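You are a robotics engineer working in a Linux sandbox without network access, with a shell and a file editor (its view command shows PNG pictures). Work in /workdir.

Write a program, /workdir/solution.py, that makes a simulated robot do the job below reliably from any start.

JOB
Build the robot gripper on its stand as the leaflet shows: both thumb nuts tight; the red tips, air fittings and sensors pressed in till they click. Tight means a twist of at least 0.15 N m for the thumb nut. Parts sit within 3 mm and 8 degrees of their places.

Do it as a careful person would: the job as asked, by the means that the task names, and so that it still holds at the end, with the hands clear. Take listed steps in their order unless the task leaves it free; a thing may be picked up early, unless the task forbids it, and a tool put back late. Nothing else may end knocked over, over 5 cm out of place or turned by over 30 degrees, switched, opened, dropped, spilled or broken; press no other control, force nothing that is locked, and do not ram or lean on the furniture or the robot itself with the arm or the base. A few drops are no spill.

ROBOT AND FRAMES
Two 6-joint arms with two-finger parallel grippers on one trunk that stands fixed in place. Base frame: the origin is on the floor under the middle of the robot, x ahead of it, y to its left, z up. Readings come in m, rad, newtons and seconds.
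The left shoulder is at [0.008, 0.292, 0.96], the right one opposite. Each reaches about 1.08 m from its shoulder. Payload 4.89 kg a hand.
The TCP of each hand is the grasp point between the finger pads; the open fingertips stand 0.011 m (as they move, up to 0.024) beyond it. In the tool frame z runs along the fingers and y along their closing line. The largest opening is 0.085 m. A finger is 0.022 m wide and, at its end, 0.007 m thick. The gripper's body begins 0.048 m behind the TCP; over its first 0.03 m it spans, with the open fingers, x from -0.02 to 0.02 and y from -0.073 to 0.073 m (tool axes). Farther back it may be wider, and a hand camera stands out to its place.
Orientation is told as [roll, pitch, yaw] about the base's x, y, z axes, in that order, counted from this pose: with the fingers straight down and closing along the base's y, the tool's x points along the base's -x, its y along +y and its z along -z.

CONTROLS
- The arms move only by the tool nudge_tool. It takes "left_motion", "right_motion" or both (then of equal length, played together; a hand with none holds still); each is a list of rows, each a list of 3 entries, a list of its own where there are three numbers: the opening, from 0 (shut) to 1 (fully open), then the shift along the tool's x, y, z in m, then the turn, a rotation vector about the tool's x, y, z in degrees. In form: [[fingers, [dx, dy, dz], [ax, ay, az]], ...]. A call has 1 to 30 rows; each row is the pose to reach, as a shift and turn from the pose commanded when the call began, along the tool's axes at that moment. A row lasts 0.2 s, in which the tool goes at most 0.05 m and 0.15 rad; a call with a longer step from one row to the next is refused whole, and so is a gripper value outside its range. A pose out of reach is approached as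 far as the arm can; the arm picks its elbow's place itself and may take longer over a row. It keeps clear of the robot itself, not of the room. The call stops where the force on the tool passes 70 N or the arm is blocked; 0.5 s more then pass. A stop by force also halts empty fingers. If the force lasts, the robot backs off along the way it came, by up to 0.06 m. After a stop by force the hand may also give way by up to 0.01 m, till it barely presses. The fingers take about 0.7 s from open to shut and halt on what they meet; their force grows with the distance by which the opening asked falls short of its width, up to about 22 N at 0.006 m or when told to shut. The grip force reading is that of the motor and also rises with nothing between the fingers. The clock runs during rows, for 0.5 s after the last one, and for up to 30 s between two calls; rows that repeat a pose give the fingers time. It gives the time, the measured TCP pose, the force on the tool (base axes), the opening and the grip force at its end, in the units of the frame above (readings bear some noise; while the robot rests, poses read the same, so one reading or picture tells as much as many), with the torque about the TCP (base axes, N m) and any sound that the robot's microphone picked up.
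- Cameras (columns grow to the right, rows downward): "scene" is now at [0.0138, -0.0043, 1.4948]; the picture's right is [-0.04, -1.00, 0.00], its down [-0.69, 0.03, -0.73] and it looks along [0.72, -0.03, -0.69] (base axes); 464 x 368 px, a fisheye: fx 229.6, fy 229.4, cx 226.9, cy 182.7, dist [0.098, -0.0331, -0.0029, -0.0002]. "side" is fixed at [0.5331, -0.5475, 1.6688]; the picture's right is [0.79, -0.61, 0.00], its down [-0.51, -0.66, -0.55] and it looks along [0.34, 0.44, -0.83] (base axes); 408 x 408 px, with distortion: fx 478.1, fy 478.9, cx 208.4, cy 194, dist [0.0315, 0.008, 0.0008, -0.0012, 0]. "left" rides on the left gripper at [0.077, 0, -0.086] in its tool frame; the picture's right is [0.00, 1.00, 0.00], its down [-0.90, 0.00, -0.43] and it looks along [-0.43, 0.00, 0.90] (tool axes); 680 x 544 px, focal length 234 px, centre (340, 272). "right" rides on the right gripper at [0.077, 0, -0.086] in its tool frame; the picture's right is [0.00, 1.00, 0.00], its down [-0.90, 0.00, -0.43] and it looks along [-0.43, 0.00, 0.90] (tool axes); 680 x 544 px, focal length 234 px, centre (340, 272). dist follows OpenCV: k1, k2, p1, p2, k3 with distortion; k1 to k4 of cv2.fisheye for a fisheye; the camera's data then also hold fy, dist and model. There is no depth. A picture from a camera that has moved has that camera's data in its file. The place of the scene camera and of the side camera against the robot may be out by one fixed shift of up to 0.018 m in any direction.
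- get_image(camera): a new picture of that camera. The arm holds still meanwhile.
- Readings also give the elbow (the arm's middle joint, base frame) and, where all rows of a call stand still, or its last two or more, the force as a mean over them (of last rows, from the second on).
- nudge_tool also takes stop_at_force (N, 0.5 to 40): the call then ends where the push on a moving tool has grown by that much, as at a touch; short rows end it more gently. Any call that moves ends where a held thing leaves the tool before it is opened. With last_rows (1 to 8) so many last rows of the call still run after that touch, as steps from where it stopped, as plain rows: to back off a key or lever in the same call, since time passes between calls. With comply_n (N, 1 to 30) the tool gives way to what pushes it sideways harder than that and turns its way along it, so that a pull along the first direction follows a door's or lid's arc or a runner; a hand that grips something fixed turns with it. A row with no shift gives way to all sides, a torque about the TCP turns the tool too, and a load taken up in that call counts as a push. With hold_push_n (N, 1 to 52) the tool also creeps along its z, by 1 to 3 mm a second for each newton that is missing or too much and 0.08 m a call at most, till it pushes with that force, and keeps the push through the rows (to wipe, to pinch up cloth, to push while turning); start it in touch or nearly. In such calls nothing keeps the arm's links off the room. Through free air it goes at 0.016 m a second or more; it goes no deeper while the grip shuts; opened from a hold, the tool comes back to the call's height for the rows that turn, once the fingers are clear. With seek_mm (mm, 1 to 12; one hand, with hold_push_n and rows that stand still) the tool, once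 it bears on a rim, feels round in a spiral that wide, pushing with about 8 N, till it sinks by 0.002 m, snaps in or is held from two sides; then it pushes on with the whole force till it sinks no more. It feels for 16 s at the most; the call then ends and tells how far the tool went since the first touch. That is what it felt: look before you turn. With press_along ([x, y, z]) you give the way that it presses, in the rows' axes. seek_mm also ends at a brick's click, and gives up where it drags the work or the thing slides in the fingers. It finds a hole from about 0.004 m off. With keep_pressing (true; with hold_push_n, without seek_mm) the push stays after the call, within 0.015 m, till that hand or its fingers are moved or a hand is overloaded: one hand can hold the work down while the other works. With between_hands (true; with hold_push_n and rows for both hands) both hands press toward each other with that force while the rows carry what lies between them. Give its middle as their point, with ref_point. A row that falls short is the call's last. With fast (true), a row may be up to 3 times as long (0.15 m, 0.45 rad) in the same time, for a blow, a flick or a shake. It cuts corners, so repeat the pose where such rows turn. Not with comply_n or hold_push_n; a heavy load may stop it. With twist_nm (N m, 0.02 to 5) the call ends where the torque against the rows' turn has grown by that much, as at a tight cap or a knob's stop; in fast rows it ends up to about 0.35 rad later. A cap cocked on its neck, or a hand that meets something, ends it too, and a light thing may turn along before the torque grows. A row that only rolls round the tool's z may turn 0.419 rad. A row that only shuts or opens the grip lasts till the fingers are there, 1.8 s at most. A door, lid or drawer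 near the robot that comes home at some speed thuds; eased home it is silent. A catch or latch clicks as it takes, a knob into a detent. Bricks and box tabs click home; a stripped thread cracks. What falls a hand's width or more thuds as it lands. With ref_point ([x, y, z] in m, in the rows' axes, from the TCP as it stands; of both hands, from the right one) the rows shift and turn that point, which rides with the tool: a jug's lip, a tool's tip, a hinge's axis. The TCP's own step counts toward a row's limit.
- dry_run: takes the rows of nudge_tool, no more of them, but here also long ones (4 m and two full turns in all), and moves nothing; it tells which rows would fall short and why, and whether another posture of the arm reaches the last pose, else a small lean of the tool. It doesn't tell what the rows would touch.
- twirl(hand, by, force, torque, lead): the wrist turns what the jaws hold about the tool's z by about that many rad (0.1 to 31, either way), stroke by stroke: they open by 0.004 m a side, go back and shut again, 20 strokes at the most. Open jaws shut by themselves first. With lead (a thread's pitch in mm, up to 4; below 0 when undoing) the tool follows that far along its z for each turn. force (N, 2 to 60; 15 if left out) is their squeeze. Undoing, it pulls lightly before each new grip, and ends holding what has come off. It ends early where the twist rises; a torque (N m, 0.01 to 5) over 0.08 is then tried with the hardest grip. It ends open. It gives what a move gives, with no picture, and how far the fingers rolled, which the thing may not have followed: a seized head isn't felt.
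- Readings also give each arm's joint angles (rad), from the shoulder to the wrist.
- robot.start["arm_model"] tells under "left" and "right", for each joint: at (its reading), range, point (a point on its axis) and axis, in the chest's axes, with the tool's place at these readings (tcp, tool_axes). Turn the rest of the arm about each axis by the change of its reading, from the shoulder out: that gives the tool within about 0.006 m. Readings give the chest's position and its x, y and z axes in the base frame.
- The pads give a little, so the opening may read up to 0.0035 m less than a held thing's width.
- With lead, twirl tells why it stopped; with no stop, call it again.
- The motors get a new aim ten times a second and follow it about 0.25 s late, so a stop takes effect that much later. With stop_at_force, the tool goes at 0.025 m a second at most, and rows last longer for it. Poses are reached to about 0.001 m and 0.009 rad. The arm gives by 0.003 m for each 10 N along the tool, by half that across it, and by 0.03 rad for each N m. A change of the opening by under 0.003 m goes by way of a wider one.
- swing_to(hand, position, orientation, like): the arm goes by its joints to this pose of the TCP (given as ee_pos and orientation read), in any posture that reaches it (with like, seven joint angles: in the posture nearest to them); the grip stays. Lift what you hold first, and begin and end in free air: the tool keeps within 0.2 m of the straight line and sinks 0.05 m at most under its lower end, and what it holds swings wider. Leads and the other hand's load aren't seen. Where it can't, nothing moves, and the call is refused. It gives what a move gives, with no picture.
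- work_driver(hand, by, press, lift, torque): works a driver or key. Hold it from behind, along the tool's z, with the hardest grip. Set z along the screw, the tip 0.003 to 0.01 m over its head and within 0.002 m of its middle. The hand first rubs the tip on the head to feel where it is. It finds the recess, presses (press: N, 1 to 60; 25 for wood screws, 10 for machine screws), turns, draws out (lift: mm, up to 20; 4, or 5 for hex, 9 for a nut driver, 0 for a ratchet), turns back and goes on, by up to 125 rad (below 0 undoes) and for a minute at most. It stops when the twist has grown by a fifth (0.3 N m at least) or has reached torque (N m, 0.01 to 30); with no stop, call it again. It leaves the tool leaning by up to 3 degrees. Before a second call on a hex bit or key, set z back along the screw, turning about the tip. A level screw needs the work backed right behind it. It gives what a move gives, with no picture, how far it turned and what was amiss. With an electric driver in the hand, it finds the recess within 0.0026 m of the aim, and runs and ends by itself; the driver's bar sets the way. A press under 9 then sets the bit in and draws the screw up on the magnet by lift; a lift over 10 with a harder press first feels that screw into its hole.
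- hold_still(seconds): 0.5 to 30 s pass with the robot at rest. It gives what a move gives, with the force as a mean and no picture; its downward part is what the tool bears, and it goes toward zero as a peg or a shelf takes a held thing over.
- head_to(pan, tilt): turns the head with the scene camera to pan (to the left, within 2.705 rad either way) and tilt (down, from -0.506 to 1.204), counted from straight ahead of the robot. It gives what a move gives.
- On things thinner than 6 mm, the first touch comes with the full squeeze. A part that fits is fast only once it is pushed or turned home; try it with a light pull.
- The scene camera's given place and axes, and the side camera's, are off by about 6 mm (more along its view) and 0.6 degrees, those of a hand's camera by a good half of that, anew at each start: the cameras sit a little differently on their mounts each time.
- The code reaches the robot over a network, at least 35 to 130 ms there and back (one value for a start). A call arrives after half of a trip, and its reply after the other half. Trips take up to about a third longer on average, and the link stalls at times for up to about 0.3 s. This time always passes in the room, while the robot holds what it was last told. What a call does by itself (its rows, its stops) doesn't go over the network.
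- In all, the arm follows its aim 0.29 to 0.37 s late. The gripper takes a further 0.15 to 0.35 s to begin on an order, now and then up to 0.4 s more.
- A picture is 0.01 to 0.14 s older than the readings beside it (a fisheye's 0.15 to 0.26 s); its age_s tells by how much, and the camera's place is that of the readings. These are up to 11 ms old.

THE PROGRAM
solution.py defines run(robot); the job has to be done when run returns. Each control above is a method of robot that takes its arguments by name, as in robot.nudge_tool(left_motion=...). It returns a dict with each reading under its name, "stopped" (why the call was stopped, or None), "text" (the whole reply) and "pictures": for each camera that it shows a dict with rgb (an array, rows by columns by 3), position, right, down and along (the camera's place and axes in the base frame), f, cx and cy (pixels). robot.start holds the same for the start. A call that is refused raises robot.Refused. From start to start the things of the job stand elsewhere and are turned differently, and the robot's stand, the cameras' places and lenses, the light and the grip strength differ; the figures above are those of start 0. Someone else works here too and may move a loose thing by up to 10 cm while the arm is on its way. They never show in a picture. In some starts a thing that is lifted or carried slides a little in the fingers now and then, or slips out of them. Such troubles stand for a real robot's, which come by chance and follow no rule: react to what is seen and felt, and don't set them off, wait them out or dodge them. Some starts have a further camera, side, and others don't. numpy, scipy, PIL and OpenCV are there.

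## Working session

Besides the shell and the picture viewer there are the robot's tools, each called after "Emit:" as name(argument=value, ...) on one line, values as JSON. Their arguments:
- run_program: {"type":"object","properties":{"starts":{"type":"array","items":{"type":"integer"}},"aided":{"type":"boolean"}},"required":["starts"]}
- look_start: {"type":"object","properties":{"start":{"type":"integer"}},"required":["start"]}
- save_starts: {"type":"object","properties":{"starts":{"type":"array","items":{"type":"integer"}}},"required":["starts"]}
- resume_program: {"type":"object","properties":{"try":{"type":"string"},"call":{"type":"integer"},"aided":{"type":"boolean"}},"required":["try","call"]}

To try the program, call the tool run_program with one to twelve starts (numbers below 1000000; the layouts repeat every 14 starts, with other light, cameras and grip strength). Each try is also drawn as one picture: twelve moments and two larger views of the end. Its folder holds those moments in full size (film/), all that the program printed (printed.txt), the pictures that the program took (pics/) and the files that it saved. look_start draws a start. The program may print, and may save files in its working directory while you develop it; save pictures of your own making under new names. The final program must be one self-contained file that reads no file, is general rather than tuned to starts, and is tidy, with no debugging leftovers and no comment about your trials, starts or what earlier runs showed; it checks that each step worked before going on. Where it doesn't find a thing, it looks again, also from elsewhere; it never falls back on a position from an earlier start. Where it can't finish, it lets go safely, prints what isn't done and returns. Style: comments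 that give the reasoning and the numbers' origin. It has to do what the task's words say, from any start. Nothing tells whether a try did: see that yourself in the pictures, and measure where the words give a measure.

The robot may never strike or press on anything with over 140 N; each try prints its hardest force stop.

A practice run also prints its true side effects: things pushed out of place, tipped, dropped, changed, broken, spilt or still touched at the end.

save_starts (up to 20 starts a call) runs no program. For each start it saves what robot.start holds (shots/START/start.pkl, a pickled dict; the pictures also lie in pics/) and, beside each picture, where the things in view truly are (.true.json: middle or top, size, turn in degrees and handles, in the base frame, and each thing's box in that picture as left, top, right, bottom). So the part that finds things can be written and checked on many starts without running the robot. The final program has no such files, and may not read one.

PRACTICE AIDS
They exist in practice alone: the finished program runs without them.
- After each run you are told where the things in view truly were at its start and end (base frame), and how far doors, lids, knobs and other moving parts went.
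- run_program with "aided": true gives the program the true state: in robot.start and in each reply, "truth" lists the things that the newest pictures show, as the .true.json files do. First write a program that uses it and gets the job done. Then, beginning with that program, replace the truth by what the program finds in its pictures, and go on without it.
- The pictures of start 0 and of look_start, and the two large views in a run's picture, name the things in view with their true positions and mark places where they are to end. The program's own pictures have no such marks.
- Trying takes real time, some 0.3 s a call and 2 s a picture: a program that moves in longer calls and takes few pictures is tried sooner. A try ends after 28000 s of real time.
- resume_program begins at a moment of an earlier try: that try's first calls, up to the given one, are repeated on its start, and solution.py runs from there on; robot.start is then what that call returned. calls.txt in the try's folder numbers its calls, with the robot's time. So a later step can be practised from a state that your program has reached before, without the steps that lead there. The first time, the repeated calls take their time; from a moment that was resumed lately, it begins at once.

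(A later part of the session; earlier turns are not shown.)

```bash
cd /workdir && cat src/p5_cell.py src/p6_plan.py src/p7_job.py
```

```text
# ---------------------------------------------------------------- the workplace

MARGIN = 0.02           # kept from everything on the way, since fast rows cut corners
SLACK = 0.006           # of the arm's length is never used: near a straight elbow it moves badly
TALLEST = 0.062         # a finger, the tallest part


class Cell:
    """What is known of the workplace, and how the hands get about and look round in it."""

    def __init__(self, robot):
        self.robot = robot
        self.hands = [Hand(robot, "right"), Hand(robot, "left")]
        self.stand = self.leaflet = None        # their poses
        self.things = []        # loose and mounted parts
        self.surveyed = False

    def solids(self, hand=None, but=None):
        """Everything there is to run into or to hide a thing, for one hand."""
        pieces = [ROOM.solids_at(self.stand), STAND.solids_at(self.stand), LEAFLET.solids_at(self.leaflet)]
        pieces += [t.solids() for t in self.things if t is not but]
        if hand:
            pieces += [IDLE_HAND.solids_at(self.home(h)) for h in self.hands if h is not hand]
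            if not self.surveyed:
                pieces.append(UNSEEN.solids_at(self.stand))
        return np.concatenate(pieces)

    def blinds(self):
        """The big things that hide parts of the table."""
        return np.concatenate([STAND.solids_at(self.stand), LEAFLET.solids_at(self.leaflet)])

    def outward(self, hand, point):
        return unit(point[:2] - hand.shoulder[:2])

    def route(self, hand, goal, solids, balls):
        """Up, across and down to goal: the lowest way that is clear, straight or else by a point in
        front of the stand, which leads round the leaflet. Only going up from the start or down to
        the goal may the hand be as near to things as it is there."""
        first, last = (min(MARGIN, hand.clearance(T, solids, balls)) - 2 * MM for T in (hand.aim, goal))

        def clear(A, B, needed):
            return all(hand.slack(T) > 0 and hand.clearance(T, solids, balls) >= needed
                       for T in hand.line(A, B, 0.4) + [A])

        def at_height(T, z):
            T = raised(T, max(0, z - T[2, 3]))
            for _ in range(20):
                if hand.posture(T)[0] >= SLACK - MM:
                    break
                T = shifted(T, np.r_[-0.004 * self.outward(hand, T[:3, 3]), 0])
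            return T

        low = min(hand.aim[2, 3], goal[2, 3])
        halfway = hand.line(hand.aim, goal)
        halfway = halfway[len(halfway) // 2][:3, :3]
        detours = [[frame(halfway, apply(self.stand, np.array([x, y, 0])))]
                   for x, y in ((0, -0.15), (0.3, -0.05), (-0.3, -0.05), (0.15, -0.3), (-0.15, -0.3))]
        ways = [(h + (0.09 if via else 0), h, via) for h in np.arange(0, 0.31, 0.02) for via in [[]] + detours]
        for _, height, via in sorted(ways, key=lambda w: w[0]):
            corners = [hand.aim] + [at_height(T, low + height) for T in [hand.aim] + via + [goal]] + [goal]
            legs = list(zip(corners, corners[1:], [first] + [MARGIN - 2 * MM] * (len(via) + 1) + [last]))
            if all(clear(*leg) for leg in legs[1:] + legs[:1]):
                lines = [hand.line(A, B) for A, B, _ in legs if sum(apart(A, B)) > 1e-6]
                # Each corner is given twice, so that the lagging arm gets there before it goes on.
                return [T for line in lines for T in line + line[-1:]] or [goal]
        raise Trouble(f"no clear way for the {hand.side} hand")

    def travel(self, hand, goal, held=None):
        """Takes a hand to goal; the other one first gets out of the way."""
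        for other in self.hands:
            if other is not hand:
                self.park(other)
        self.move(hand, goal, held)

    def move(self, hand, goal, held=None):
        balls = gripper_balls(hand.opening if held is None else hand.width)
        if held is not None:
            balls = np.vstack([balls, balls_at(inv(hand.pose) @ held.pose, held.kind.balls)])
        hand.follow(self.route(hand, goal, self.solids(hand, held), balls))

    def home(self, hand):
        """Where a hand waits: high up before its own shoulder, away from the table's middle and the wall."""
        poses = [frame(DOWN, hand.shoulder + [0.4, aside * hand.outward, 0.14]) for aside in (0.03, -0.05, -0.13)]
        room = ROOM.solids_at(self.stand)
        return next((T for T in poses if gap(hand.link_balls(T), room) > 2 * MARGIN), poses[-1])

    def park(self, hand):
        if apart(hand.aim, self.home(hand))[0] > 0.02:
            self.move(hand, self.home(hand))

    # -- looking

    def camera_at(self, hand, eye, yaw, lean):
        """The tool's pose that has its camera at eye; lean counts away from the shoulder."""
        R = tool_axes(yaw, lean * self.outward(hand, eye))
        return frame(R, eye - R @ CAMERA[:3, 3])

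    def find_stand(self):
        """Looks ahead from where the hands are, since nothing is known of the room yet. Only if
        that fails do they turn to the sides."""
        for heading in (0.0, 0.5, -0.5):
            views, fits = [], []
            for hand in self.hands:
                yaw = heading - 0.4 * hand.outward
                hand.opening = FULL
                hand.go(frame(tool_axes(yaw, 0.5 * np.array([math.cos(yaw), math.sin(yaw)])),
                              np.r_[hand.aim[:2, 3], max(hand.aim[2, 3], 1.13)]))
                views.append(hand.view())
            for guess in itertools.chain(*map(stand_guesses, views)):
                for hand in self.hands:
                    hand.lens.fix = np.zeros(7)
                x, found = fit_stand(guess, views, [6, 4, 3, 2, 2])
                fits.append((found, x, [hand.lens.fix for hand in self.hands]))
            found, x, fixes = max(fits, key=lambda f: f[0])
            if found > 0.52:     # the stand shows 0.6 to 0.8 of its edges, other things under 0.5
                self.stand = flat(*x)
                for hand, fix in zip(self.hands, fixes):
                    hand.lens.fix = fix
                self.leaflet = place_leaflet(views, self.stand @ flat(0, 124 * MM, 0))
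                return views
        raise Trouble("the stand was not found")

    def calibrate(self, hand):
        """Pictures of the stand from near and far with the hand turned all ways: only so does the
        stand's place come apart from the errors of the camera's mount."""
        solids, balls, views = self.solids(hand), gripper_balls(FULL), []
        target = apply(self.stand, np.array([0, 0, 0.03]))
        heading = hand.posture(frame(DOWN, target))[1]
        for turn, distance in ((2.6, 0.2), (1.5, 0.28), (0.5, 0.2), (-0.5, 0.28), (-1.5, 0.2), (-2.6, 0.28)):
            for lean, back, slant in itertools.product(np.arange(0, 50, 8) * DEG, (0, 0.025), (-0.3, -0.5, 0)):
                yaw, away = heading + turn, self.outward(hand, target)
                eye = target - (distance + back) * tool_axes(yaw, lean * away) @ unit(np.array([slant, 0, 1]))
                goal = self.camera_at(hand, eye, yaw, lean)
                if hand.slack(goal) > 2 * SLACK and hand.clearance(goal, solids, balls) > MARGIN:
                    self.travel(hand, goal)
                    views.append(hand.view())
                    break
        return views

    def look_at(self, hand, points, count, height, earlier=()):
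        """Takes count pictures from about height over the table, each time from the pose that adds
        most to what is seen of points: a near view counts more, one from a used direction less."""
        solids, balls, blinds = self.solids(hand), gripper_balls(FULL), self.blinds()

        def rays(eye):
            return unit(eye - points), ~hidden(blinds, points, eye) * np.exp(-(norm(eye - points, axis=1) / height / 1.6) ** 2)

        def still_wanted(direction, taken):
            return np.prod([1 - np.minimum(1, 1.5 * worth) * (0.5 + 0.5 * np.exp(((direction * d).sum(1) - 1) / 0.06))
                            for d, worth in taken], axis=0)

        def seen_from(sight):
            direction, worth = rays(sight.eye())
            return direction, worth * sight.shows(sight.project(points))

        options, taken, views = [], [seen_from(v) for v in earlier], []
        low, high = points.min(0) - 0.09, points.max(0) + 0.09
        for x, y in itertools.product(spaced(low[0], high[0], 0.07), spaced(low[1], high[1], 0.07)):
            eye = np.array([x, y, self.stand[2, 3] + height])
            direction, worth = rays(eye)
            for yaw, lean in itertools.product(np.arange(0, 360, 45) * DEG, (0, 0.35, 0.7)):
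                sight = Sight(hand.lens, self.camera_at(hand, eye, yaw, lean))
                if hand.slack(sight.tool) > 2 * SLACK:
                    options.append((sight.tool, direction, worth * sight.shows(sight.project(points))))
        while options and len(views) < count:
            gains = [(worth * still_wanted(direction, taken)).sum() / (1 + 0.1 * apart(T, hand.aim)[1])
                     for T, direction, worth in options]
            options = [options[i] for i in np.argsort(gains)]
            while options and hand.clearance(options[-1][0], solids, balls) < MARGIN:
                options.pop()
            if options:
                hand.opening = FULL
                self.travel(hand, options.pop()[0])
                views.append(hand.view())
                taken.append(seen_from(views[-1]))
        return views

    def table_points(self, step):
        """A grid of points over the table."""
        x, y = np.meshgrid(np.arange(-0.422, 0.423, step), np.arange(-0.256, 0.32, step))
        return apply(self.stand, np.dstack([x, y, 0 * x]))

    def open_points(self, step):
        """Those on which a part can lie, as a list."""
        P = self.table_points(step).reshape(-1, 3) + 5 * MM * UP
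        return P[depth_in(self.blinds(), P).min(1) > 0]

    def nearer_hand(self, point):
        return min(self.hands, key=lambda h: norm(point[:2] - h.shoulder[:2]))

    def missing(self):
        return [k for k in KINDS + [STRIP] for _ in range(k.count - sum(t.kind is k for t in self.things))]

    def read_table(self, views, near=None):
        """Adds the missing parts that these pictures show, on the whole table or round one point.
        Known ones are first looked for in their places, and count as missing if they have gone."""
        table, blinds, grid = self.open_points(0.02) - 5 * MM * UP, self.blinds(), self.table_points(2 * MM)
        for view in views:
            view.read_colours(table[~hidden(blinds, table, view.eye()) & (norm(table - view.eye(), axis=1) < 0.45)])
        if near is not None:
            inside = norm((grid - near)[..., :2], axis=2) < 0.2
            grid = grid[inside.any(1)][:, inside.any(0)]
        for thing in [t for t in self.things if not t.mounted and (near is None or norm((t.middle() - near)[:2]) < 0.13)]:
            cover = self.solids(but=thing)[2:]
            showing = best_views(views, thing.middle() * [1, 1, 0] + TABLE_Z * UP, cover, 4)
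            if len(showing) > 1 and not thing.confirm(showing, cover):
                self.things.remove(thing)
        self.things += detect(views, grid, LEAFLET.solids_at(self.leaflet), self.solids()[2:], self.missing())

    def search(self, kind, near=None):
        """Looks for a missing part: round a point, then over each half of the table, then from lower."""
        self.surveyed = False
        points, views = self.open_points(0.03), []
        if near is not None:
            around = points[norm((points - near)[:, :2], axis=1) < 0.14]
            if len(around):
                views = self.look_at(self.nearer_hand(near), around, 4, 0.2)
                self.read_table(views, near)
        for height in (0.24, 0.19):
            if kind in self.missing():
                for hand in sorted(self.hands, key=lambda h: -apart(h.aim, self.home(h))[0]):
                    views += self.look_at(hand, points[[self.nearer_hand(p) is hand for p in points]], 7, height, views)
                self.read_table(views)
        self.surveyed = True
        if kind in self.missing():
            raise Trouble(f"a {kind.name} was not found")

    def survey(self):
        """Finds the stand, calibrates both cameras on it, and finds the parts."""
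        first, views = self.find_stand(), []
        for hand in self.hands:
            own = self.calibrate(hand)
            x, _ = fit_stand(np.r_[self.stand[:3, 3], unspin(self.stand)[2]],
                             own + [v for v in first if v.lens is hand.lens], [16, 12, 8, 6, 4, 3, 2, 2])
            self.stand, points = flat(*x), self.open_points(0.04)
            views += own
            views += self.look_at(hand, points[[self.nearer_hand(p) is hand for p in points]], 5, 0.24, views)
        x, found = fit_stand(x, views, [3, 2, 2])
        if found < 0.5:
            raise Trouble("the cameras could not be calibrated on the stand")
        self.stand = flat(*x)
        self.leaflet = place_leaflet(first + views[::4], self.stand @ flat(0, 124 * MM, 0))
        self.read_table(views)
        self.surveyed = True
# ---------------------------------------------------------------- choosing grips

HOVER = 0.055           # from this far over its grip a hand looks at a part
STEEPEST = 61 * DEG     # leaning more, the gripper's body would meet the table


class Grip:
    """One way to hold a kind of part: the TCP's pose in the part's frame."""

    def __init__(self, pose, width, cost, family):
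        self.pose, self.width, self.cost, self.family = pose, width, cost, family
        self.corners = apply(pose, np.array([[x, 0, tip_depth(width)] for x in (-11 * MM, 11 * MM)]))


@functools.lru_cache(maxsize=None)
def grips_of(kind):
    """Grips from all round each pair of faces. The more of the faces the pads (22 x 36 mm, less
    a rim) cover, and the nearer to their middle line, the less a grip costs: a patch 12 mm across
    keeps a part from swivelling, one under 3.5 mm is not used."""
    grips = []
    for index, (width, heights, breadth, direction, middle, extra) in enumerate(kind.faces):
        closing, other = spin([0, 0, direction]).T[:2]
        patch = np.array([a * other + z * UP for a in spaced(-breadth / 2, breadth / 2, 2) for z in spaced(*heights, 0.5)])
        centre, height = patch.mean(0), np.ptp(heights)
        for angle, aside in itertools.product(np.r_[-172.5:181:7.5, -3, 3] * DEG, (0, -4, 4, -7.5, 7.5)):
            forward = math.sin(angle) * other - math.cos(angle) * UP
            side = np.cross(closing, forward)
            depths = np.arange(-9, np.ptp(patch @ forward) / 2 + 3, 0.7)
            behind = depths[:, None] - (patch - centre) @ forward
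            shares = ((behind > 0.3) & (behind < 34) & (np.abs((patch - centre) @ side - aside) < 10)).mean(1)
            for depth, share in zip(depths, shares):
                held = max(share * height, math.sqrt(share * height * breadth))
                if held > 3.5:
                    tip = (centre + [*middle, 0] + depth * forward + aside * side) * MM
                    pose = frame(np.c_[side, closing, forward], tip - tip_depth(width * MM) * forward)
                    cost = 1.5 * max(0, 1 - held / min(12, height)) ** 2 + 0.3 * (1 - share) ** 2 + 0.03 * abs(aside)
                    grips.append(Grip(pose, width * MM, cost + extra - 0.002 * depth, (index, angle, aside)))
    if kind.ways == 1:      # no turn of the part stands in for half a turn of the hand
        grips += [Grip(g.pose @ flat(0, 0, 0, math.pi), g.width, g.cost, g.family + (1,)) for g in grips]
    return sorted(grips, key=lambda g: g.cost)


class Carry:
    """One planned pick and place: the hand, its grip, the tool's poses and openings at both ends."""

    def __init__(self, cost, hand, grip, pick, place, final):
        self.cost, self.hand, self.grip, self.final = cost, hand, grip, final
        (self.pick, self.pick_opening), (self.place, self.place_opening) = pick, place


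class Planner:
    """Plans how one part gets from where it lies to its place."""

    def __init__(self, cell, thing):
        self.cell, self.thing, self.kind = cell, thing, thing.kind
        self.solids = {hand: cell.solids(hand, thing) for hand in cell.hands}

    def stance(self, hand, grip, poses, rise, steepest, spares):
        """The best way for a hand to take this grip on the part at any of poses, and to rise from
        there: its cost, the tool's pose and its opening (wider than the part by one of spares)."""
        tools = poses @ grip.pose
        tools = tools[(tools[:, 2, 2] < -math.cos(steepest)) & (np.abs(tools[:, 2, 1]) < 0.14)]
        options, best = [], None
        for T in tools:
            slack = hand.slack(raised(T, rise))
            if slack > SLACK:
                options.append((25 * max(0, 0.025 - slack) + 0.02 * abs(hand.posture(T)[2]) + 3 * abs(T[2, 1]), T))
        solids = self.solids[hand]
        for cost, T in sorted(options, key=lambda o: o[0]):
            if best and best[0] <= cost:
                break
            if gap(hand.link_balls(T), solids) < 0.01:
                continue
            for spare in spares:
                balls = balls_at(T, gripper_balls(grip.width + spare))
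                room = gap(balls, solids[1:])       # all but the table
                total = cost + 150 * max(0, 4 * MM - room) + 40 * (spares[0] - spare)
                if room > MM and balls[:, 2].min() > self.cell.stand[2, 3] and (not best or total < best[0]):
                    best = total, T, grip.width + spare
                if room > 4 * MM or room < -4 * MM:
                    break
        return best

    def carry(self, start, ends, rise=None, steepest=STEEPEST):
        """The best Carry from the pose start to one of ends, or None. With a rise, the end is the
        part's place in the gripper, and it is lowered so far into it."""
        kind, final, turns = self.kind, rise is not None, self.kind.turns()
        starts, ends = start @ turns, np.concatenate([T @ turns[turns[:, 2, 2] > 0] for T in ends])
        floor = self.cell.stand[2, 3] + 1.4 * MM
        options, taken = [], {}
        for grip in grips_of(kind):
            leans = []
            for poses, limit in ((starts, STEEPEST), (ends, steepest)):
                upright = -poses[:, 2, :3] @ grip.pose[:3, 2]
                lowest = (poses[:, 2, :3] @ grip.corners.T).min(1) + poses[:, 2, 3]
                fits = (upright > math.cos(limit)) & (lowest > floor) & (np.abs(poses[:, 2, :3] @ grip.pose[:3, 1]) < 0.14)
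                leans += [math.acos(min(1, upright[fits].max()))] if fits.any() else []
            # Of grips that differ only in depth, those 2.5 mm apart are enough.
            twins = taken.setdefault(grip.family, [])
            if len(leans) == 2 and (not final or (grip.corners[:, 2].min() >= kind.free and grip.cost < 3)) \
                    and all(norm(grip.pose[:3, 3] - p) > 2.5 * MM for p in twins):
                twins.append(grip.pose[:3, 3])
                options.append((grip.cost + leans[0] ** 2 + (2 * leans[1] if final else leans[1] ** 2), grip))
        best = None
        for cost, grip in sorted(options, key=lambda o: o[0]):
            if best and best.cost <= cost:
                break
            if gap(balls_at(grip.pose, gripper_balls(grip.width + 1.5 * MM)), kind.shape.planes) < 0:
                continue
            for hand in self.cell.hands:
                pick = self.stance(hand, grip, starts, HOVER, STEEPEST, (14 * MM, 9 * MM, 5 * MM))
                place = pick and self.stance(hand, grip, ends, rise if final else HOVER, steepest, (7 * MM, 4 * MM))
                if place and (not best or cost + pick[0] + place[0] < best.cost):
                    best = Carry(cost + pick[0] + place[0], hand, grip, pick[1:], place[1:], final)
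        return best

    def spots(self):
        """Roomy places on the table that the hands reach well, some way apart."""
        points = self.cell.open_points(0.02)
        solids = self.cell.solids(but=self.thing)[1:]
        edge = -np.max(points @ ROOM.solids_at(self.cell.stand)[0, :, :3].T - ROOM.solids_at(self.cell.stand)[0, :, 3], 1,
                       where=np.abs(ROOM.planes[0, :, 2]) < 0.5, initial=-1)
        room = np.minimum(depth_in(solids, points).min(1), edge - 0.02) - self.kind.size / 2
        reach = np.array([norm(p[:2] - self.cell.nearer_hand(p).shoulder[:2]) for p in points])
        worth = np.minimum(room, 0.045) - np.maximum(0, reach - 0.8) - 0.03 * norm(points - self.thing.middle(), axis=1)
        worth[room < 0.015] = -1
        while worth.max() > -0.1:
            spot = points[worth.argmax()]
            worth[norm(points - spot, axis=1) < 0.09] = -1
            yield spot - 5 * MM * UP

    def next_carry(self, goal, rise, steepest):
        """Straight to goal if a good grip serves both ends. Else by way of the table, where the
        part is stood upright, or at least turned further toward that, to be gripped anew."""
        best = self.carry(self.thing.pose, [goal], rise, steepest)
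        total = best.cost if best else math.inf
        if total < 1.6:
            return best
        for rests in ([self.kind.rests[0]], [T for T in self.kind.rests[1:] if T[2, 2] > self.thing.pose[2, 2] + 0.3]):
            for spot in itertools.islice(self.spots(), 5 if rests else 0):
                yaws = np.arange(0, 359, 30) if self.kind.ways or rests[0][2, 2] < 0.98 else [0]
                first = self.carry(self.thing.pose, [flat(*spot, a * DEG) @ T for a in yaws for T in rests])
                if first:
                    lands = first.place @ inv(first.grip.pose)
                    if rests[0] is not self.kind.rests[0]:
                        return first
                    second = self.carry(lands, [goal], rise, steepest)
                    if second and 0.6 + 0.3 * first.cost + second.cost < total:
                        return first
            if best:
                return best
        raise Trouble(f"no hand can take the {self.kind.name}")
# ---------------------------------------------------------------- the job

class Step:
    """One part of the leaflet. place is its pose on the stand, or on the part of the step onto;
    rise how far over that it first meets a pin or a rim (mm); steepest how far the tool may lean."""

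    def __init__(self, kind, x, y, z, yaw, rise, onto=None, steepest=35):
        self.kind, self.place, self.onto = kind, flat(x * MM, y * MM, z * MM, yaw * DEG), onto
        self.rise, self.steepest = rise * MM, steepest * DEG
        self.thing = None


def leaflet_steps():
    """The leaflet's steps 2 to 12 in their order (step 1 is the bare stand). Heights add up from the
    block's top, 30 mm over the table; the studs end at 103.5 mm."""
    sides = (1, -1)
    racks = [Step(RACK, 0, 15.05 * a, 62, 90 - 90 * a, 12) for a in sides]
    fingers = [Step(FINGER, 19.1, -6.4, 20.5, 0, 13.5, rack) for rack in racks]
    return [*(Step(DOWEL, 22 * a, 0, 14, 0, 16) for a in sides),
            Step(ADAPTER, 0, 0, 30, 0, 73.5), Step(HOUSING, 0, 0, 44, 0, 59.5),
            Step(PINION, 0, 0, 62, 0, 18), *racks, Step(COVER, 0, 0, 74, 0, 29.5),
            *(Step(COLLAR, 47 * a, 0, 82, 0, 21.5) for a in sides),
            *(Step(NUT, 47 * a, 0, 91, 0, 12.5, steepest=4) for a in sides), *fingers,
            *(Step(TIP, 0, -8.8, 44, 0, 16, finger) for finger in fingers),
            *(Step(FITTING, 74.7 * a, -13.9 * a, 49.5, 0, 12.5) for a in sides),
            *(Step(SENSOR, 74.7 * a, 13.9 * a, 44, 0, 18) for a in sides)]
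```

```bash
cd /workdir && cat src/p8_act.py src/dev_log.py src/dev_exp.py dev.py fake.py t16.py t18.py t19.py; nproc; ls runs
```

```text
# ---------------------------------------------------------------- handling parts

def rows_down(T, height, step):
    """Poses from height over T down to T, about step apart."""
    return [raised(T, h) for h in np.linspace(height, 0, max(1, math.ceil(abs(height) / step)) + 1)[1:]]


def finger_solids(hand):
    """The two fingers, which hide a part of what they hold."""
    half, tip = hand.width / MM / 2 + 0.3, tip_depth(hand.width) / MM
    fingers = Shape()
    for a in (-1, 1):
        fingers.prism(rect(-11.5, 11.5, *sorted((a * half, a * (half + 15)))), tip - 60, tip)
    return fingers.solids_at(hand.pose)


class Worker:
    def __init__(self, cell):
        self.cell = cell

    def set_opening(self, hand, opening):
        hand.opening = opening
        hand.play([hand.aim])

    def hover(self, hand, tool, opening):
        """A pose over tool from which the camera sees past the open fingers."""
        solids = self.cell.solids(hand)
        for wide, height in itertools.product((FULL, opening + 0.025, opening), (HOVER, HOVER + 0.025, HOVER + 0.05)):
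            T, wide = raised(tool, height), min(wide, FULL)
            if hand.slack(T) > SLACK / 2 and hand.clearance(T, solids, gripper_balls(wide)) > 8 * MM:
                return T, wide
        return raised(tool, HOVER), opening

    def pick(self, thing, carry):
        hand, grip = carry.hand, carry.grip
        thing.pose = planned = carry.pick @ inv(grip.pose)
        above, hand.opening = self.hover(hand, carry.pick, carry.pick_opening)
        self.cell.travel(hand, above)
        view = hand.view()
        there = thing.confirm([view], self.cell.solids(but=thing)[2:])
        note("hover", view.n, *thing.dbg)
        LOG.setdefault('hover', []).append((view.n, thing.kind.name, planned, thing.pose))
        if not there:
            raise Trouble(f"the {thing.kind.name} is not where it was")
        tool = thing.pose @ grip.pose
        hand.opening = carry.pick_opening
        height = hand.aim[2, 3] - tool[2, 3]
        stopped = hand.play([raised(tool, height)] * 2 + rows_down(tool, height, 5 * MM), stop_at_force=6)
        note("down", stopped, err(tool, hand.pose))
        if stopped:
            raise Trouble(f"the fingers met something on the way to the {thing.kind.name}")
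        self.set_opening(hand, max(0, grip.width - 10 * MM))
        note("shut", hand.width / MM, err(tool, hand.pose), hand.force, hand.reply[hand.side + "_grip_force"])
        if not -4 * MM < hand.width - grip.width < 2 * MM:
            raise Trouble(f"the fingers didn't get the {thing.kind.name}")
        # The pads centre the part and square it; only along them does it stay where it stood.
        off = inv(hand.pose) @ thing.pose @ grip.pose
        held = twist([off[0, 3], 0, off[2, 3], 0, unspin(off)[1], 0]) @ inv(grip.pose)
        hand.go(raised(hand.aim, HOVER))
        thing.pose = hand.pose @ held
        return held

    def check_hold(self, hand, thing, held):
        view = hand.view()
        pivot = flat(*apply(held, thing.kind.middle))

        def pose_of(x):
            return hand.pose @ pivot @ twist([x[0], x[3], x[1], 0, x[2], 0]) @ inv(pivot) @ held

        LOG.setdefault('held', []).append((view.n, thing.kind.name, held))
        return held

    def deliver(self, thing, carry, held, step):
        hand = carry.hand
        tool = carry.place @ inv(carry.grip.pose) @ inv(held)
        rise = step.rise if carry.final else 0
        self.cell.travel(hand, raised(tool, rise + 12 * MM), thing)
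        held = self.check_hold(hand, thing, held)
        goal = tool @ held
        def where(): return err(goal, hand.pose @ held, True)
        note("above", where(), hand.force, hand.width / MM)
        hand.play([raised(tool, rise + 3 * MM)] * 2)
        note("near", where())
        stopped = hand.play(rows_down(raised(tool, rise - 4 * MM), 7 * MM, 1 * MM), stop_at_force=4)
        note("enter", stopped, where(), hand.force, )
        down = (hand.aim[:3, :3].T @ -UP).tolist()
        if carry.final:
            if stopped and step.kind is not NUT:
                hand.play([hand.aim] * 3, hold_push_n=8, seek_mm=3, press_along=down)
                note("seek", hand.reply['stopped'], where(), hand.force, extras(hand.reply))
            else:
                hand.play([hand.aim] * 3, hold_push_n=8, press_along=down)
                note("push", hand.reply['stopped'], where(), hand.force, extras(hand.reply))
            for _ in range(3):
                z = hand.pose[2, 3]
                hand.play([hand.aim] * 8, hold_push_n=20 if step.kind in (TIP, SENSOR, FITTING) else 8, press_along=down)
                note("push", hand.reply['stopped'], where(), hand.force, extras(hand.reply))
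                if z - hand.pose[2, 3] < 1.5 * MM:
                    break
            if step.kind is NUT:
                for _ in range(5):
                    hand.read(self.cell.robot.twirl(hand=hand.side, by=31, torque=0.3, lead=1))
                    hand.aim = hand.pose
                    note("twirl", hand.reply['stopped'], where(), hand.width / MM, hand.reply[hand.side + '_wrist_torque'], extras(hand.reply))
                    if hand.reply['stopped']:
                        break
        thing.pose = hand.pose @ held
        hand.aim = hand.pose
        self.set_opening(hand, carry.place_opening)
        thing.pose, thing.mounted = goal, carry.final
        hand.go(raised(hand.aim, 0.04))
        above, hand.opening = self.hover(hand, tool, carry.place_opening)
        hand.play(hand.line(hand.aim, above) + [above] * 2)
        view = hand.view()
        LOG.setdefault('after', []).append((view.n, thing.kind.name, goal, carry.final))

    def mount(self, step):
        cell = self.cell
        goal = (step.onto.thing.pose if step.onto else cell.stand) @ step.place
        for _ in range(6):
            if not any(t.kind is step.kind and not t.mounted for t in cell.things):
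                cell.search(step.kind)
            thing = min([t for t in cell.things if t.kind is step.kind and not t.mounted], key=lambda t: norm(t.middle() - goal[:3, 3]))
            carry = Planner(cell, thing).next_carry(goal, step.rise + 12 * MM, step.steepest)
            note("==", thing.kind.name, carry.hand.side, carry.final, carry.cost, carry.grip.family, carry.grip.corners[:, 2].min() / MM)
            try:
                self.deliver(thing, carry, self.pick(thing, carry), step)
            except Trouble as trouble:
                note("TROUBLE", trouble)
                hand = carry.hand
                near = hand.pose[:3, 3]
                self.set_opening(hand, carry.pick_opening)
                cell.things.remove(thing)
                cell.search(step.kind, near)
                note("found", [(t.kind.name, t.middle() / MM, t.pose[2, :3]) for t in cell.things[-1:]])
            if thing.mounted:
                thing.pose = goal
                step.thing = thing
                return
        raise Trouble(f"the {step.kind.name} could not be mounted")
import pickle, time, traceback, base64, zlib
np.set_printoptions(suppress=True, precision=2, linewidth=170)
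LOG = {'views': [], 'calls': 0, 'states': {}}
_view = Hand.view
def _logged_view(self):
    v = _view(self)
    LOG['views'].append(dict(side=self.side, tool=self.pose.copy(), fix=self.lens.fix.copy(), f=self.lens.f, width=self.width, t=self.reply['t']))
    v.n = len(LOG['views']) - 1
    return v
Hand.view = _logged_view
def dump():
    pickle.dump(LOG, open('log.pkl', 'wb'))
def note(*a):
    print(f"[{LOG['calls']}]", *[round(float(x), 2) if isinstance(x, (float, np.floating)) else tuple(round(float(y), 2) for y in x) if isinstance(x, tuple) else x.replace('the force on the tool changed by as much as was asked; the commanded pose now lies on the row\'s line, as far along as the tool got','FORCE').replace(' (left hand)','').replace(' (right hand)','') if isinstance(x, str) else x for x in a], flush=True)
def err(A, B, world=True):
    return np.r_[(B[:3, 3] - A[:3, 3]) / MM, unspin(B[:3, :3] @ A[:3, :3].T) / DEG].round(1)
def extras(reply):
    known = ('left_', 'right_', 't:', 'chest', 'head', 'left joints allow', 'right joints allow', 'stopped')
    return ' | '.join(l for l in reply['text'].split('\n') if l.strip() and not l.strip().startswith(known))[:400]
class Counted:
    def __init__(s, r): s.r, s.start, s.Refused = r, r.start, r.Refused
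    def __getattr__(s, k):
        f = getattr(s.r, k)
        def g(**kw):
            LOG['calls'] += 1
            return f(**kw)
        return g
ALLK = {k.name: k for k in KINDS + [STRIP]}
def snapshot(cell, steps, i):
    LOG['stand'] = cell.stand; LOG['leaflet'] = cell.leaflet
    for h in cell.hands: LOG['fix_' + h.side] = h.lens.fix
    LOG['states'][i] = dict(calls=LOG['calls'], stand=cell.stand.tolist(), leaflet=cell.leaflet.tolist(),
        things=[(t.kind.name, t.pose.tolist(), t.mounted) for t in cell.things],
        steps=[cell.things.index(s.thing) if s.thing in cell.things else None for s in steps],
        hands=[dict(fix=h.lens.fix.tolist(), f=h.lens.f, aim=h.aim.tolist(), opening=float(h.opening), shoulder=h.shoulder.tolist(), table=None if h.lens.table is None else h.lens.table.tolist()) for h in cell.hands])
    dump()
def restore(robot, S):
    start = dict(robot.start)
    start['arm_model'] = {s: {'point': [np.subtract(h['shoulder'], start['chest position'])]} for s, h in zip(('right', 'left'), S['hands'])}
    start['pictures'] = {s: dict(f=h['f'], cx=340, cy=272, rgb=np.zeros((544, 680, 3))) for s, h in zip(('right', 'left'), S['hands'])}
    robot.start = start
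    cell = Cell(robot); steps = leaflet_steps(); LOG['calls'] = S['calls']
    cell.stand, cell.leaflet, cell.surveyed = np.array(S['stand']), np.array(S['leaflet']), True
    for k, p, m in S['things']:
        cell.things.append(Thing(ALLK[k], np.array(p))); cell.things[-1].mounted = m
    for s, j in zip(steps, S['steps']): s.thing = None if j is None else cell.things[j]
    for h, d in zip(cell.hands, S['hands']):
        h.lens.fix, h.aim, h.opening = np.array(d['fix']), np.array(d['aim']), d['opening']
        h.lens.table = None if d['table'] is None else np.array(d['table'], np.float32)
    return cell, steps
STATE, FIRST, LAST = None, 0, 20
def run(robot):
    robot = Counted(robot)
    try:
        if STATE: cell, steps = restore(robot, STATE)
        else:
            cell, steps = Cell(robot), leaflet_steps()
            cell.survey()
            note('missing', [k.name for k in cell.missing()], 'cpu', time.process_time())
        worker = Worker(cell)
        for i in range(FIRST, LAST):
            snapshot(cell, steps, i)
            note('#### step', i, 't', cell.hands[0].reply['t'], 'cpu', time.process_time())
            worker.mount(steps[i])
        snapshot(cell, steps, LAST)
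    except Exception:
        print(traceback.format_exc()); _print("EXC", traceback.format_exc()[-200:])
    dump()
import sys
_print = print
def print(*a, **k):
    with open('notes.txt', 'a') as f: _print(*a, **{**k, 'file': f})
import os; os.environ.setdefault('OPENBLAS_NUM_THREADS','1')
import glob,pickle,time,json,sys
exec(''.join(open(n).read() for n in sorted(glob.glob('/workdir/src/p[0-9]_*.py'))))
np.set_printoptions(suppress=True,precision=3,linewidth=170)
class Run:
    def __init__(s,d):
        s.d=d=d if os.path.isdir(d) else sorted(glob.glob(f'/workdir/runs/{d}'))[-1]; s.log=pickle.load(open(d+'/log.pkl','rb'))
        s.files=[f for f in sorted(glob.glob(d+'/pics/*.png'),key=lambda f:int(os.path.basename(f).split('_')[0])) if not os.path.basename(f).startswith('000') and ('left' in f or 'right' in f)]
        s.lens={}; s.stand=s.log.get('stand'); s.cache={}
        for e in s.log['views']:
            if e['side'] not in s.lens:
                L=s.lens[e['side']]=Lens(dict(f=e['f'],cx=340,cy=272,rgb=np.zeros((544,680,3)))); L.fix=s.log.get('fix_'+e['side'],np.zeros(7))
    def __len__(s): return len(s.files)
    def __getitem__(s,i):
        if i>=len(s.files): raise IndexError
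        if i not in s.cache:
            e=s.log['views'][i]; s.cache[i]=View(s.lens[e['side']],e['tool'],cv2.imread(s.files[i])[:,:,::-1].copy()); s.cache[i].n=i; s.cache[i].width=e['width']
        return s.cache[i]
def bright(rgb): return (255*(rgb/255.)**.7).astype(np.uint8)
def crop(v,X,half,n=300,items=(),cover=None):
    c=v.project(np.array(X,float)); k=n/2/half; A=np.array([[k,0,k*(half-c[0])],[0,k,k*(half-c[1])]])
    im=cv2.warpAffine(bright(v.rgb),A,(n,n),flags=cv2.INTER_CUBIC)
    for sh,T in items:
        for q in v.outline(sh,T,cover)[1]@A[:,:2].T+A[:,2]: cv2.circle(im,(int(q[0]*16),int(q[1]*16)),12,(255,0,255),-1,cv2.LINE_AA,4)
    return im
def sheet(name,ims,cols):
    ims=list(ims)+[ims[0]*0]*(-len(ims)%cols)
    cv2.imwrite(name,np.vstack([np.hstack(ims[i:i+cols]) for i in range(0,len(ims),cols)])[:,:,::-1])
def label(im,t,at=(4,16),c=(255,0,255),s=.5): cv2.putText(im,str(t),tuple(int(a) for a in at),0,s,c,1,cv2.LINE_AA); return im
def seg(im,v,T,a,b,c=(255,0,255)):
    P=apply(T,spaced(a,b,4)*MM); C=v.pose(); P=P[(P-C[:3,3])@C[:3,2]>.03]
    for q in v.project(P):
        if abs(q).max()<2000: cv2.circle(im,(int(q[0]),int(q[1])),0,c,-1)
def mosaic(r,z=0.,res=1.2,views=None):
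    xs=np.arange(-450,450,res); ys=np.arange(350,-280,-res); X,Y=np.meshgrid(xs,ys); P=apply(r.stand,np.dstack([X,Y,0*X+z])*MM)
    best=np.full(X.shape,1e9); out=np.zeros(X.shape+(3,),np.uint8); leaf=LEAFLET.solids_at(r.stand@flat(0,.1245,0))
    for v in views or r:
        uv=v.project(P); d=norm(P-v.eye(),axis=2); c=d**2/(v.eye()[2]-.74); c[~v.shows(uv)]=1e9
        h=hidden(leaf,P[::6,::6].reshape(-1,3),v.eye()).reshape(P[::6,::6].shape[:2]); c+=cv2.resize(h.astype(np.uint8),X.shape[::-1],interpolation=0)*5
        k=c<best; best[k]=c[k]; out[k]=sample(bright(v.rgb),uv)[k]
    return out

NAMES={'short dowel':'dowel','adapter plate':'adapter plate','gripper housing':'housing','pinion':'pinion','toothed rack':'rack','cover plate':'cover plate','spacer collar':'collar','thumb nut':'thumb nut','gripper finger':'finger','finger tip':'tip','jaw sensor':'sensor','air fitting':'fitting'}
def truth(n):
    out={}
    for f in glob.glob(f'/workdir/shots/{n}/pics/*.true.json'):
        d=json.load(open(f))
        for t in (d if isinstance(d,list) else d['things']): out[(t['name'],tuple(t['centre']))]=t
    return list(out.values())
def survey(n):
    r=Run(f'0[01][90]_start{n}'); V=list(r)
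    x,f=fit_stand(np.r_[r.stand[:3,3],unspin(r.stand)[2]],V[2:],[3,2,2]); r.stand=flat(*x); return r
GOOD=(0,1,2,3,5,6,7,8,9,10,11,13)
def prep(n):
    r=survey(n); V=list(r); r.leaf=place_leaflet(V[:2],r.stand@flat(0,.1245,0)); l0=r.leaf
    x,f=fit(LEAFLET,lambda x:l0@flat(x[0],x[1],0,x[2]),[0,0,0],[.02,.02,.1],V,(6,4,2)); r.leaf=l0@flat(x[0],x[1],0,x[2]); r.leafinfo=(apply(inv(r.stand),r.leaf[:3,3])*1e3,x*1e3,round(f,2))
    r.blind=LEAFLET.solids_at(r.leaf); r.fixed=np.concatenate([STAND.solids_at(r.stand),r.blind])
    G=apply(r.stand,np.array(list(itertools.product(spaced(-.41,.41,.02),spaced(-.25,.3,.02),[0]))))
    r.V=V[2:]
    for v in r.V: v.read_colours(G[~hidden(r.fixed,G,v.eye())&(norm(G-v.eye(),axis=1)<.45)])
    X,Y=np.meshgrid(np.arange(-422,423,2),np.arange(300,-256,-2)); r.P=apply(r.stand,np.dstack([X,Y,0*X])*MM)
    return r
# kinematic stand-in for the robot: checks rows and runs the planners without pictures
import pickle, numpy as np, math
from scipy.spatial.transform import Rotation as Rot
class Fake:
    class Refused(Exception): pass
    def __init__(s,n):
        s.start=pickle.load(open(f'/workdir/shots/{n}/start.pkl','rb')); s.r={k:v for k,v in s.start.items()}; s.rows=0; s.calls=0; s.pics=0
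    def nudge_tool(s,**kw):
        s.calls+=1
        for side in ('left','right'):
            rows=kw.get(side+'_motion')
            if not rows: continue
            assert len(rows)<=30
            R=Rot.from_euler('xyz',s.r[side+'_orientation']).as_matrix()@np.diag([-1.,1,-1]); p=np.array(s.r[side+'_ee_pos'])
            a=np.zeros(3); b=Rot.identity()
            for o,d,w in rows:
                q=Rot.from_rotvec(np.radians(w)); assert np.linalg.norm(d-a)<=.05 and (b.inv()*q).magnitude()<=.15 and 0<=o<=1,(d,a,(b.inv()*q).magnitude()); a=np.array(d); b=q; s.rows+=1
            s.r[side+'_ee_pos']=list(p+R@a); s.r[side+'_orientation']=list(Rot.from_matrix(R@b.as_matrix()@np.diag([-1.,1,-1])).as_euler('xyz')); s.r[side+'_width']=o*.085
        s.r['stopped']=None; s.r['t']=s.rows*.2+s.calls*.6
        return dict(s.r)
    def get_image(s,camera): s.pics+=1; return s.start
from dev import *
from fake import Fake
K={k.name:k for k in KINDS+[STRIP]}
def load(n):
    L=pickle.load(open(f'old/lay{n}.pkl','rb')); c=Cell(Fake(n)); c.stand,c.leaflet,c.surveyed=L['stand'],L['leaf'],True
    c.things=[Thing(K[k],p) for k,p in L['things']]; return c
if __name__=='__main__':
  for n in map(int,sys.argv[1:]):
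    c=load(n); out=[]; t0=time.time()
    for st in leaflet_steps():
        goal=(st.onto.thing.pose if st.onto else c.stand)@st.place
        th=min([t for t in c.things if t.kind is st.kind and not t.mounted],key=lambda t:norm(t.middle()-goal[:3,3])); st.thing=th; s=st.kind.name[:4]+':'; t=time.time()
        try:
            for _ in range(4):
                k=Planner(c,th).next_carry(goal,st.rise+.012,st.steepest)
                s+=f'{k.hand.side[0]}{k.cost:.1f}/{k.grip.family[0]},{k.grip.family[1]/DEG:.0f},{k.grip.family[2]:.0f},z{k.grip.corners[:,2].min()*1e3:.0f}'+('' if k.final else '>')
                th.pose=k.place@inv(k.grip.pose)
                if k.final: break
        except Trouble as e: s+='FAIL'
        th.pose=goal; th.mounted=True; out.append(s+(f'({time.time()-t:.0f}s)' if time.time()-t>3 else ''))
    print(n,round(time.time()-t0),' '.join(out),flush=True)
from dev import *
r=Run(sys.argv[1]); K={k.name:k for k in KINDS}; ims=[]
for (n,k,H) in r.log['held']:
  if k in sys.argv[2:]:
    v=r[n]; T=v.tool@H; ims+=[crop(v,T[:3,3],45,400,[(K[k].shape,T)])]
    n2,_,G,fin=[a for a in r.log['after'] if a[0]==n+1][0]; ims+=[crop(r[n2],G[:3,3],70,400)]
sheet('v/a.png',ims,4)
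from dev import *
r=Run(sys.argv[1]); a,b=int(sys.argv[2]),int(sys.argv[3])
for side,end,pose,stopped,opt,n,d,F,text,i in r.log['moves']:
  if a<=i<=b:
    print(i,side[0],(end[:3,3]*1e3).round(1),((pose[:3,3]-end[:3,3])*1e3).round(1),(unspin(pose[:3,:3]@end[:3,:3].T)/DEG).round(1),n,round(d[0]*1e3),round(d[1]/DEG),F,opt,(stopped or '')[:60])
    if len(sys.argv)>4: print(text)
2
002_start1
003_start0
004_start0
005_start0
006_start0
007_start4
008_start0
008_start1
008_start10
008_start2
008_start3
008_start7
008_start8
008_start9
009_start0
009_start10
009_start7
009_start8
010_start1
010_start11
010_start12
010_start13
010_start2
010_start3
010_start4
010_start5
010_start6
010_start9
011_start7
012_start7
013_start7
014_start1
014_start10
014_start3
014_start7
```

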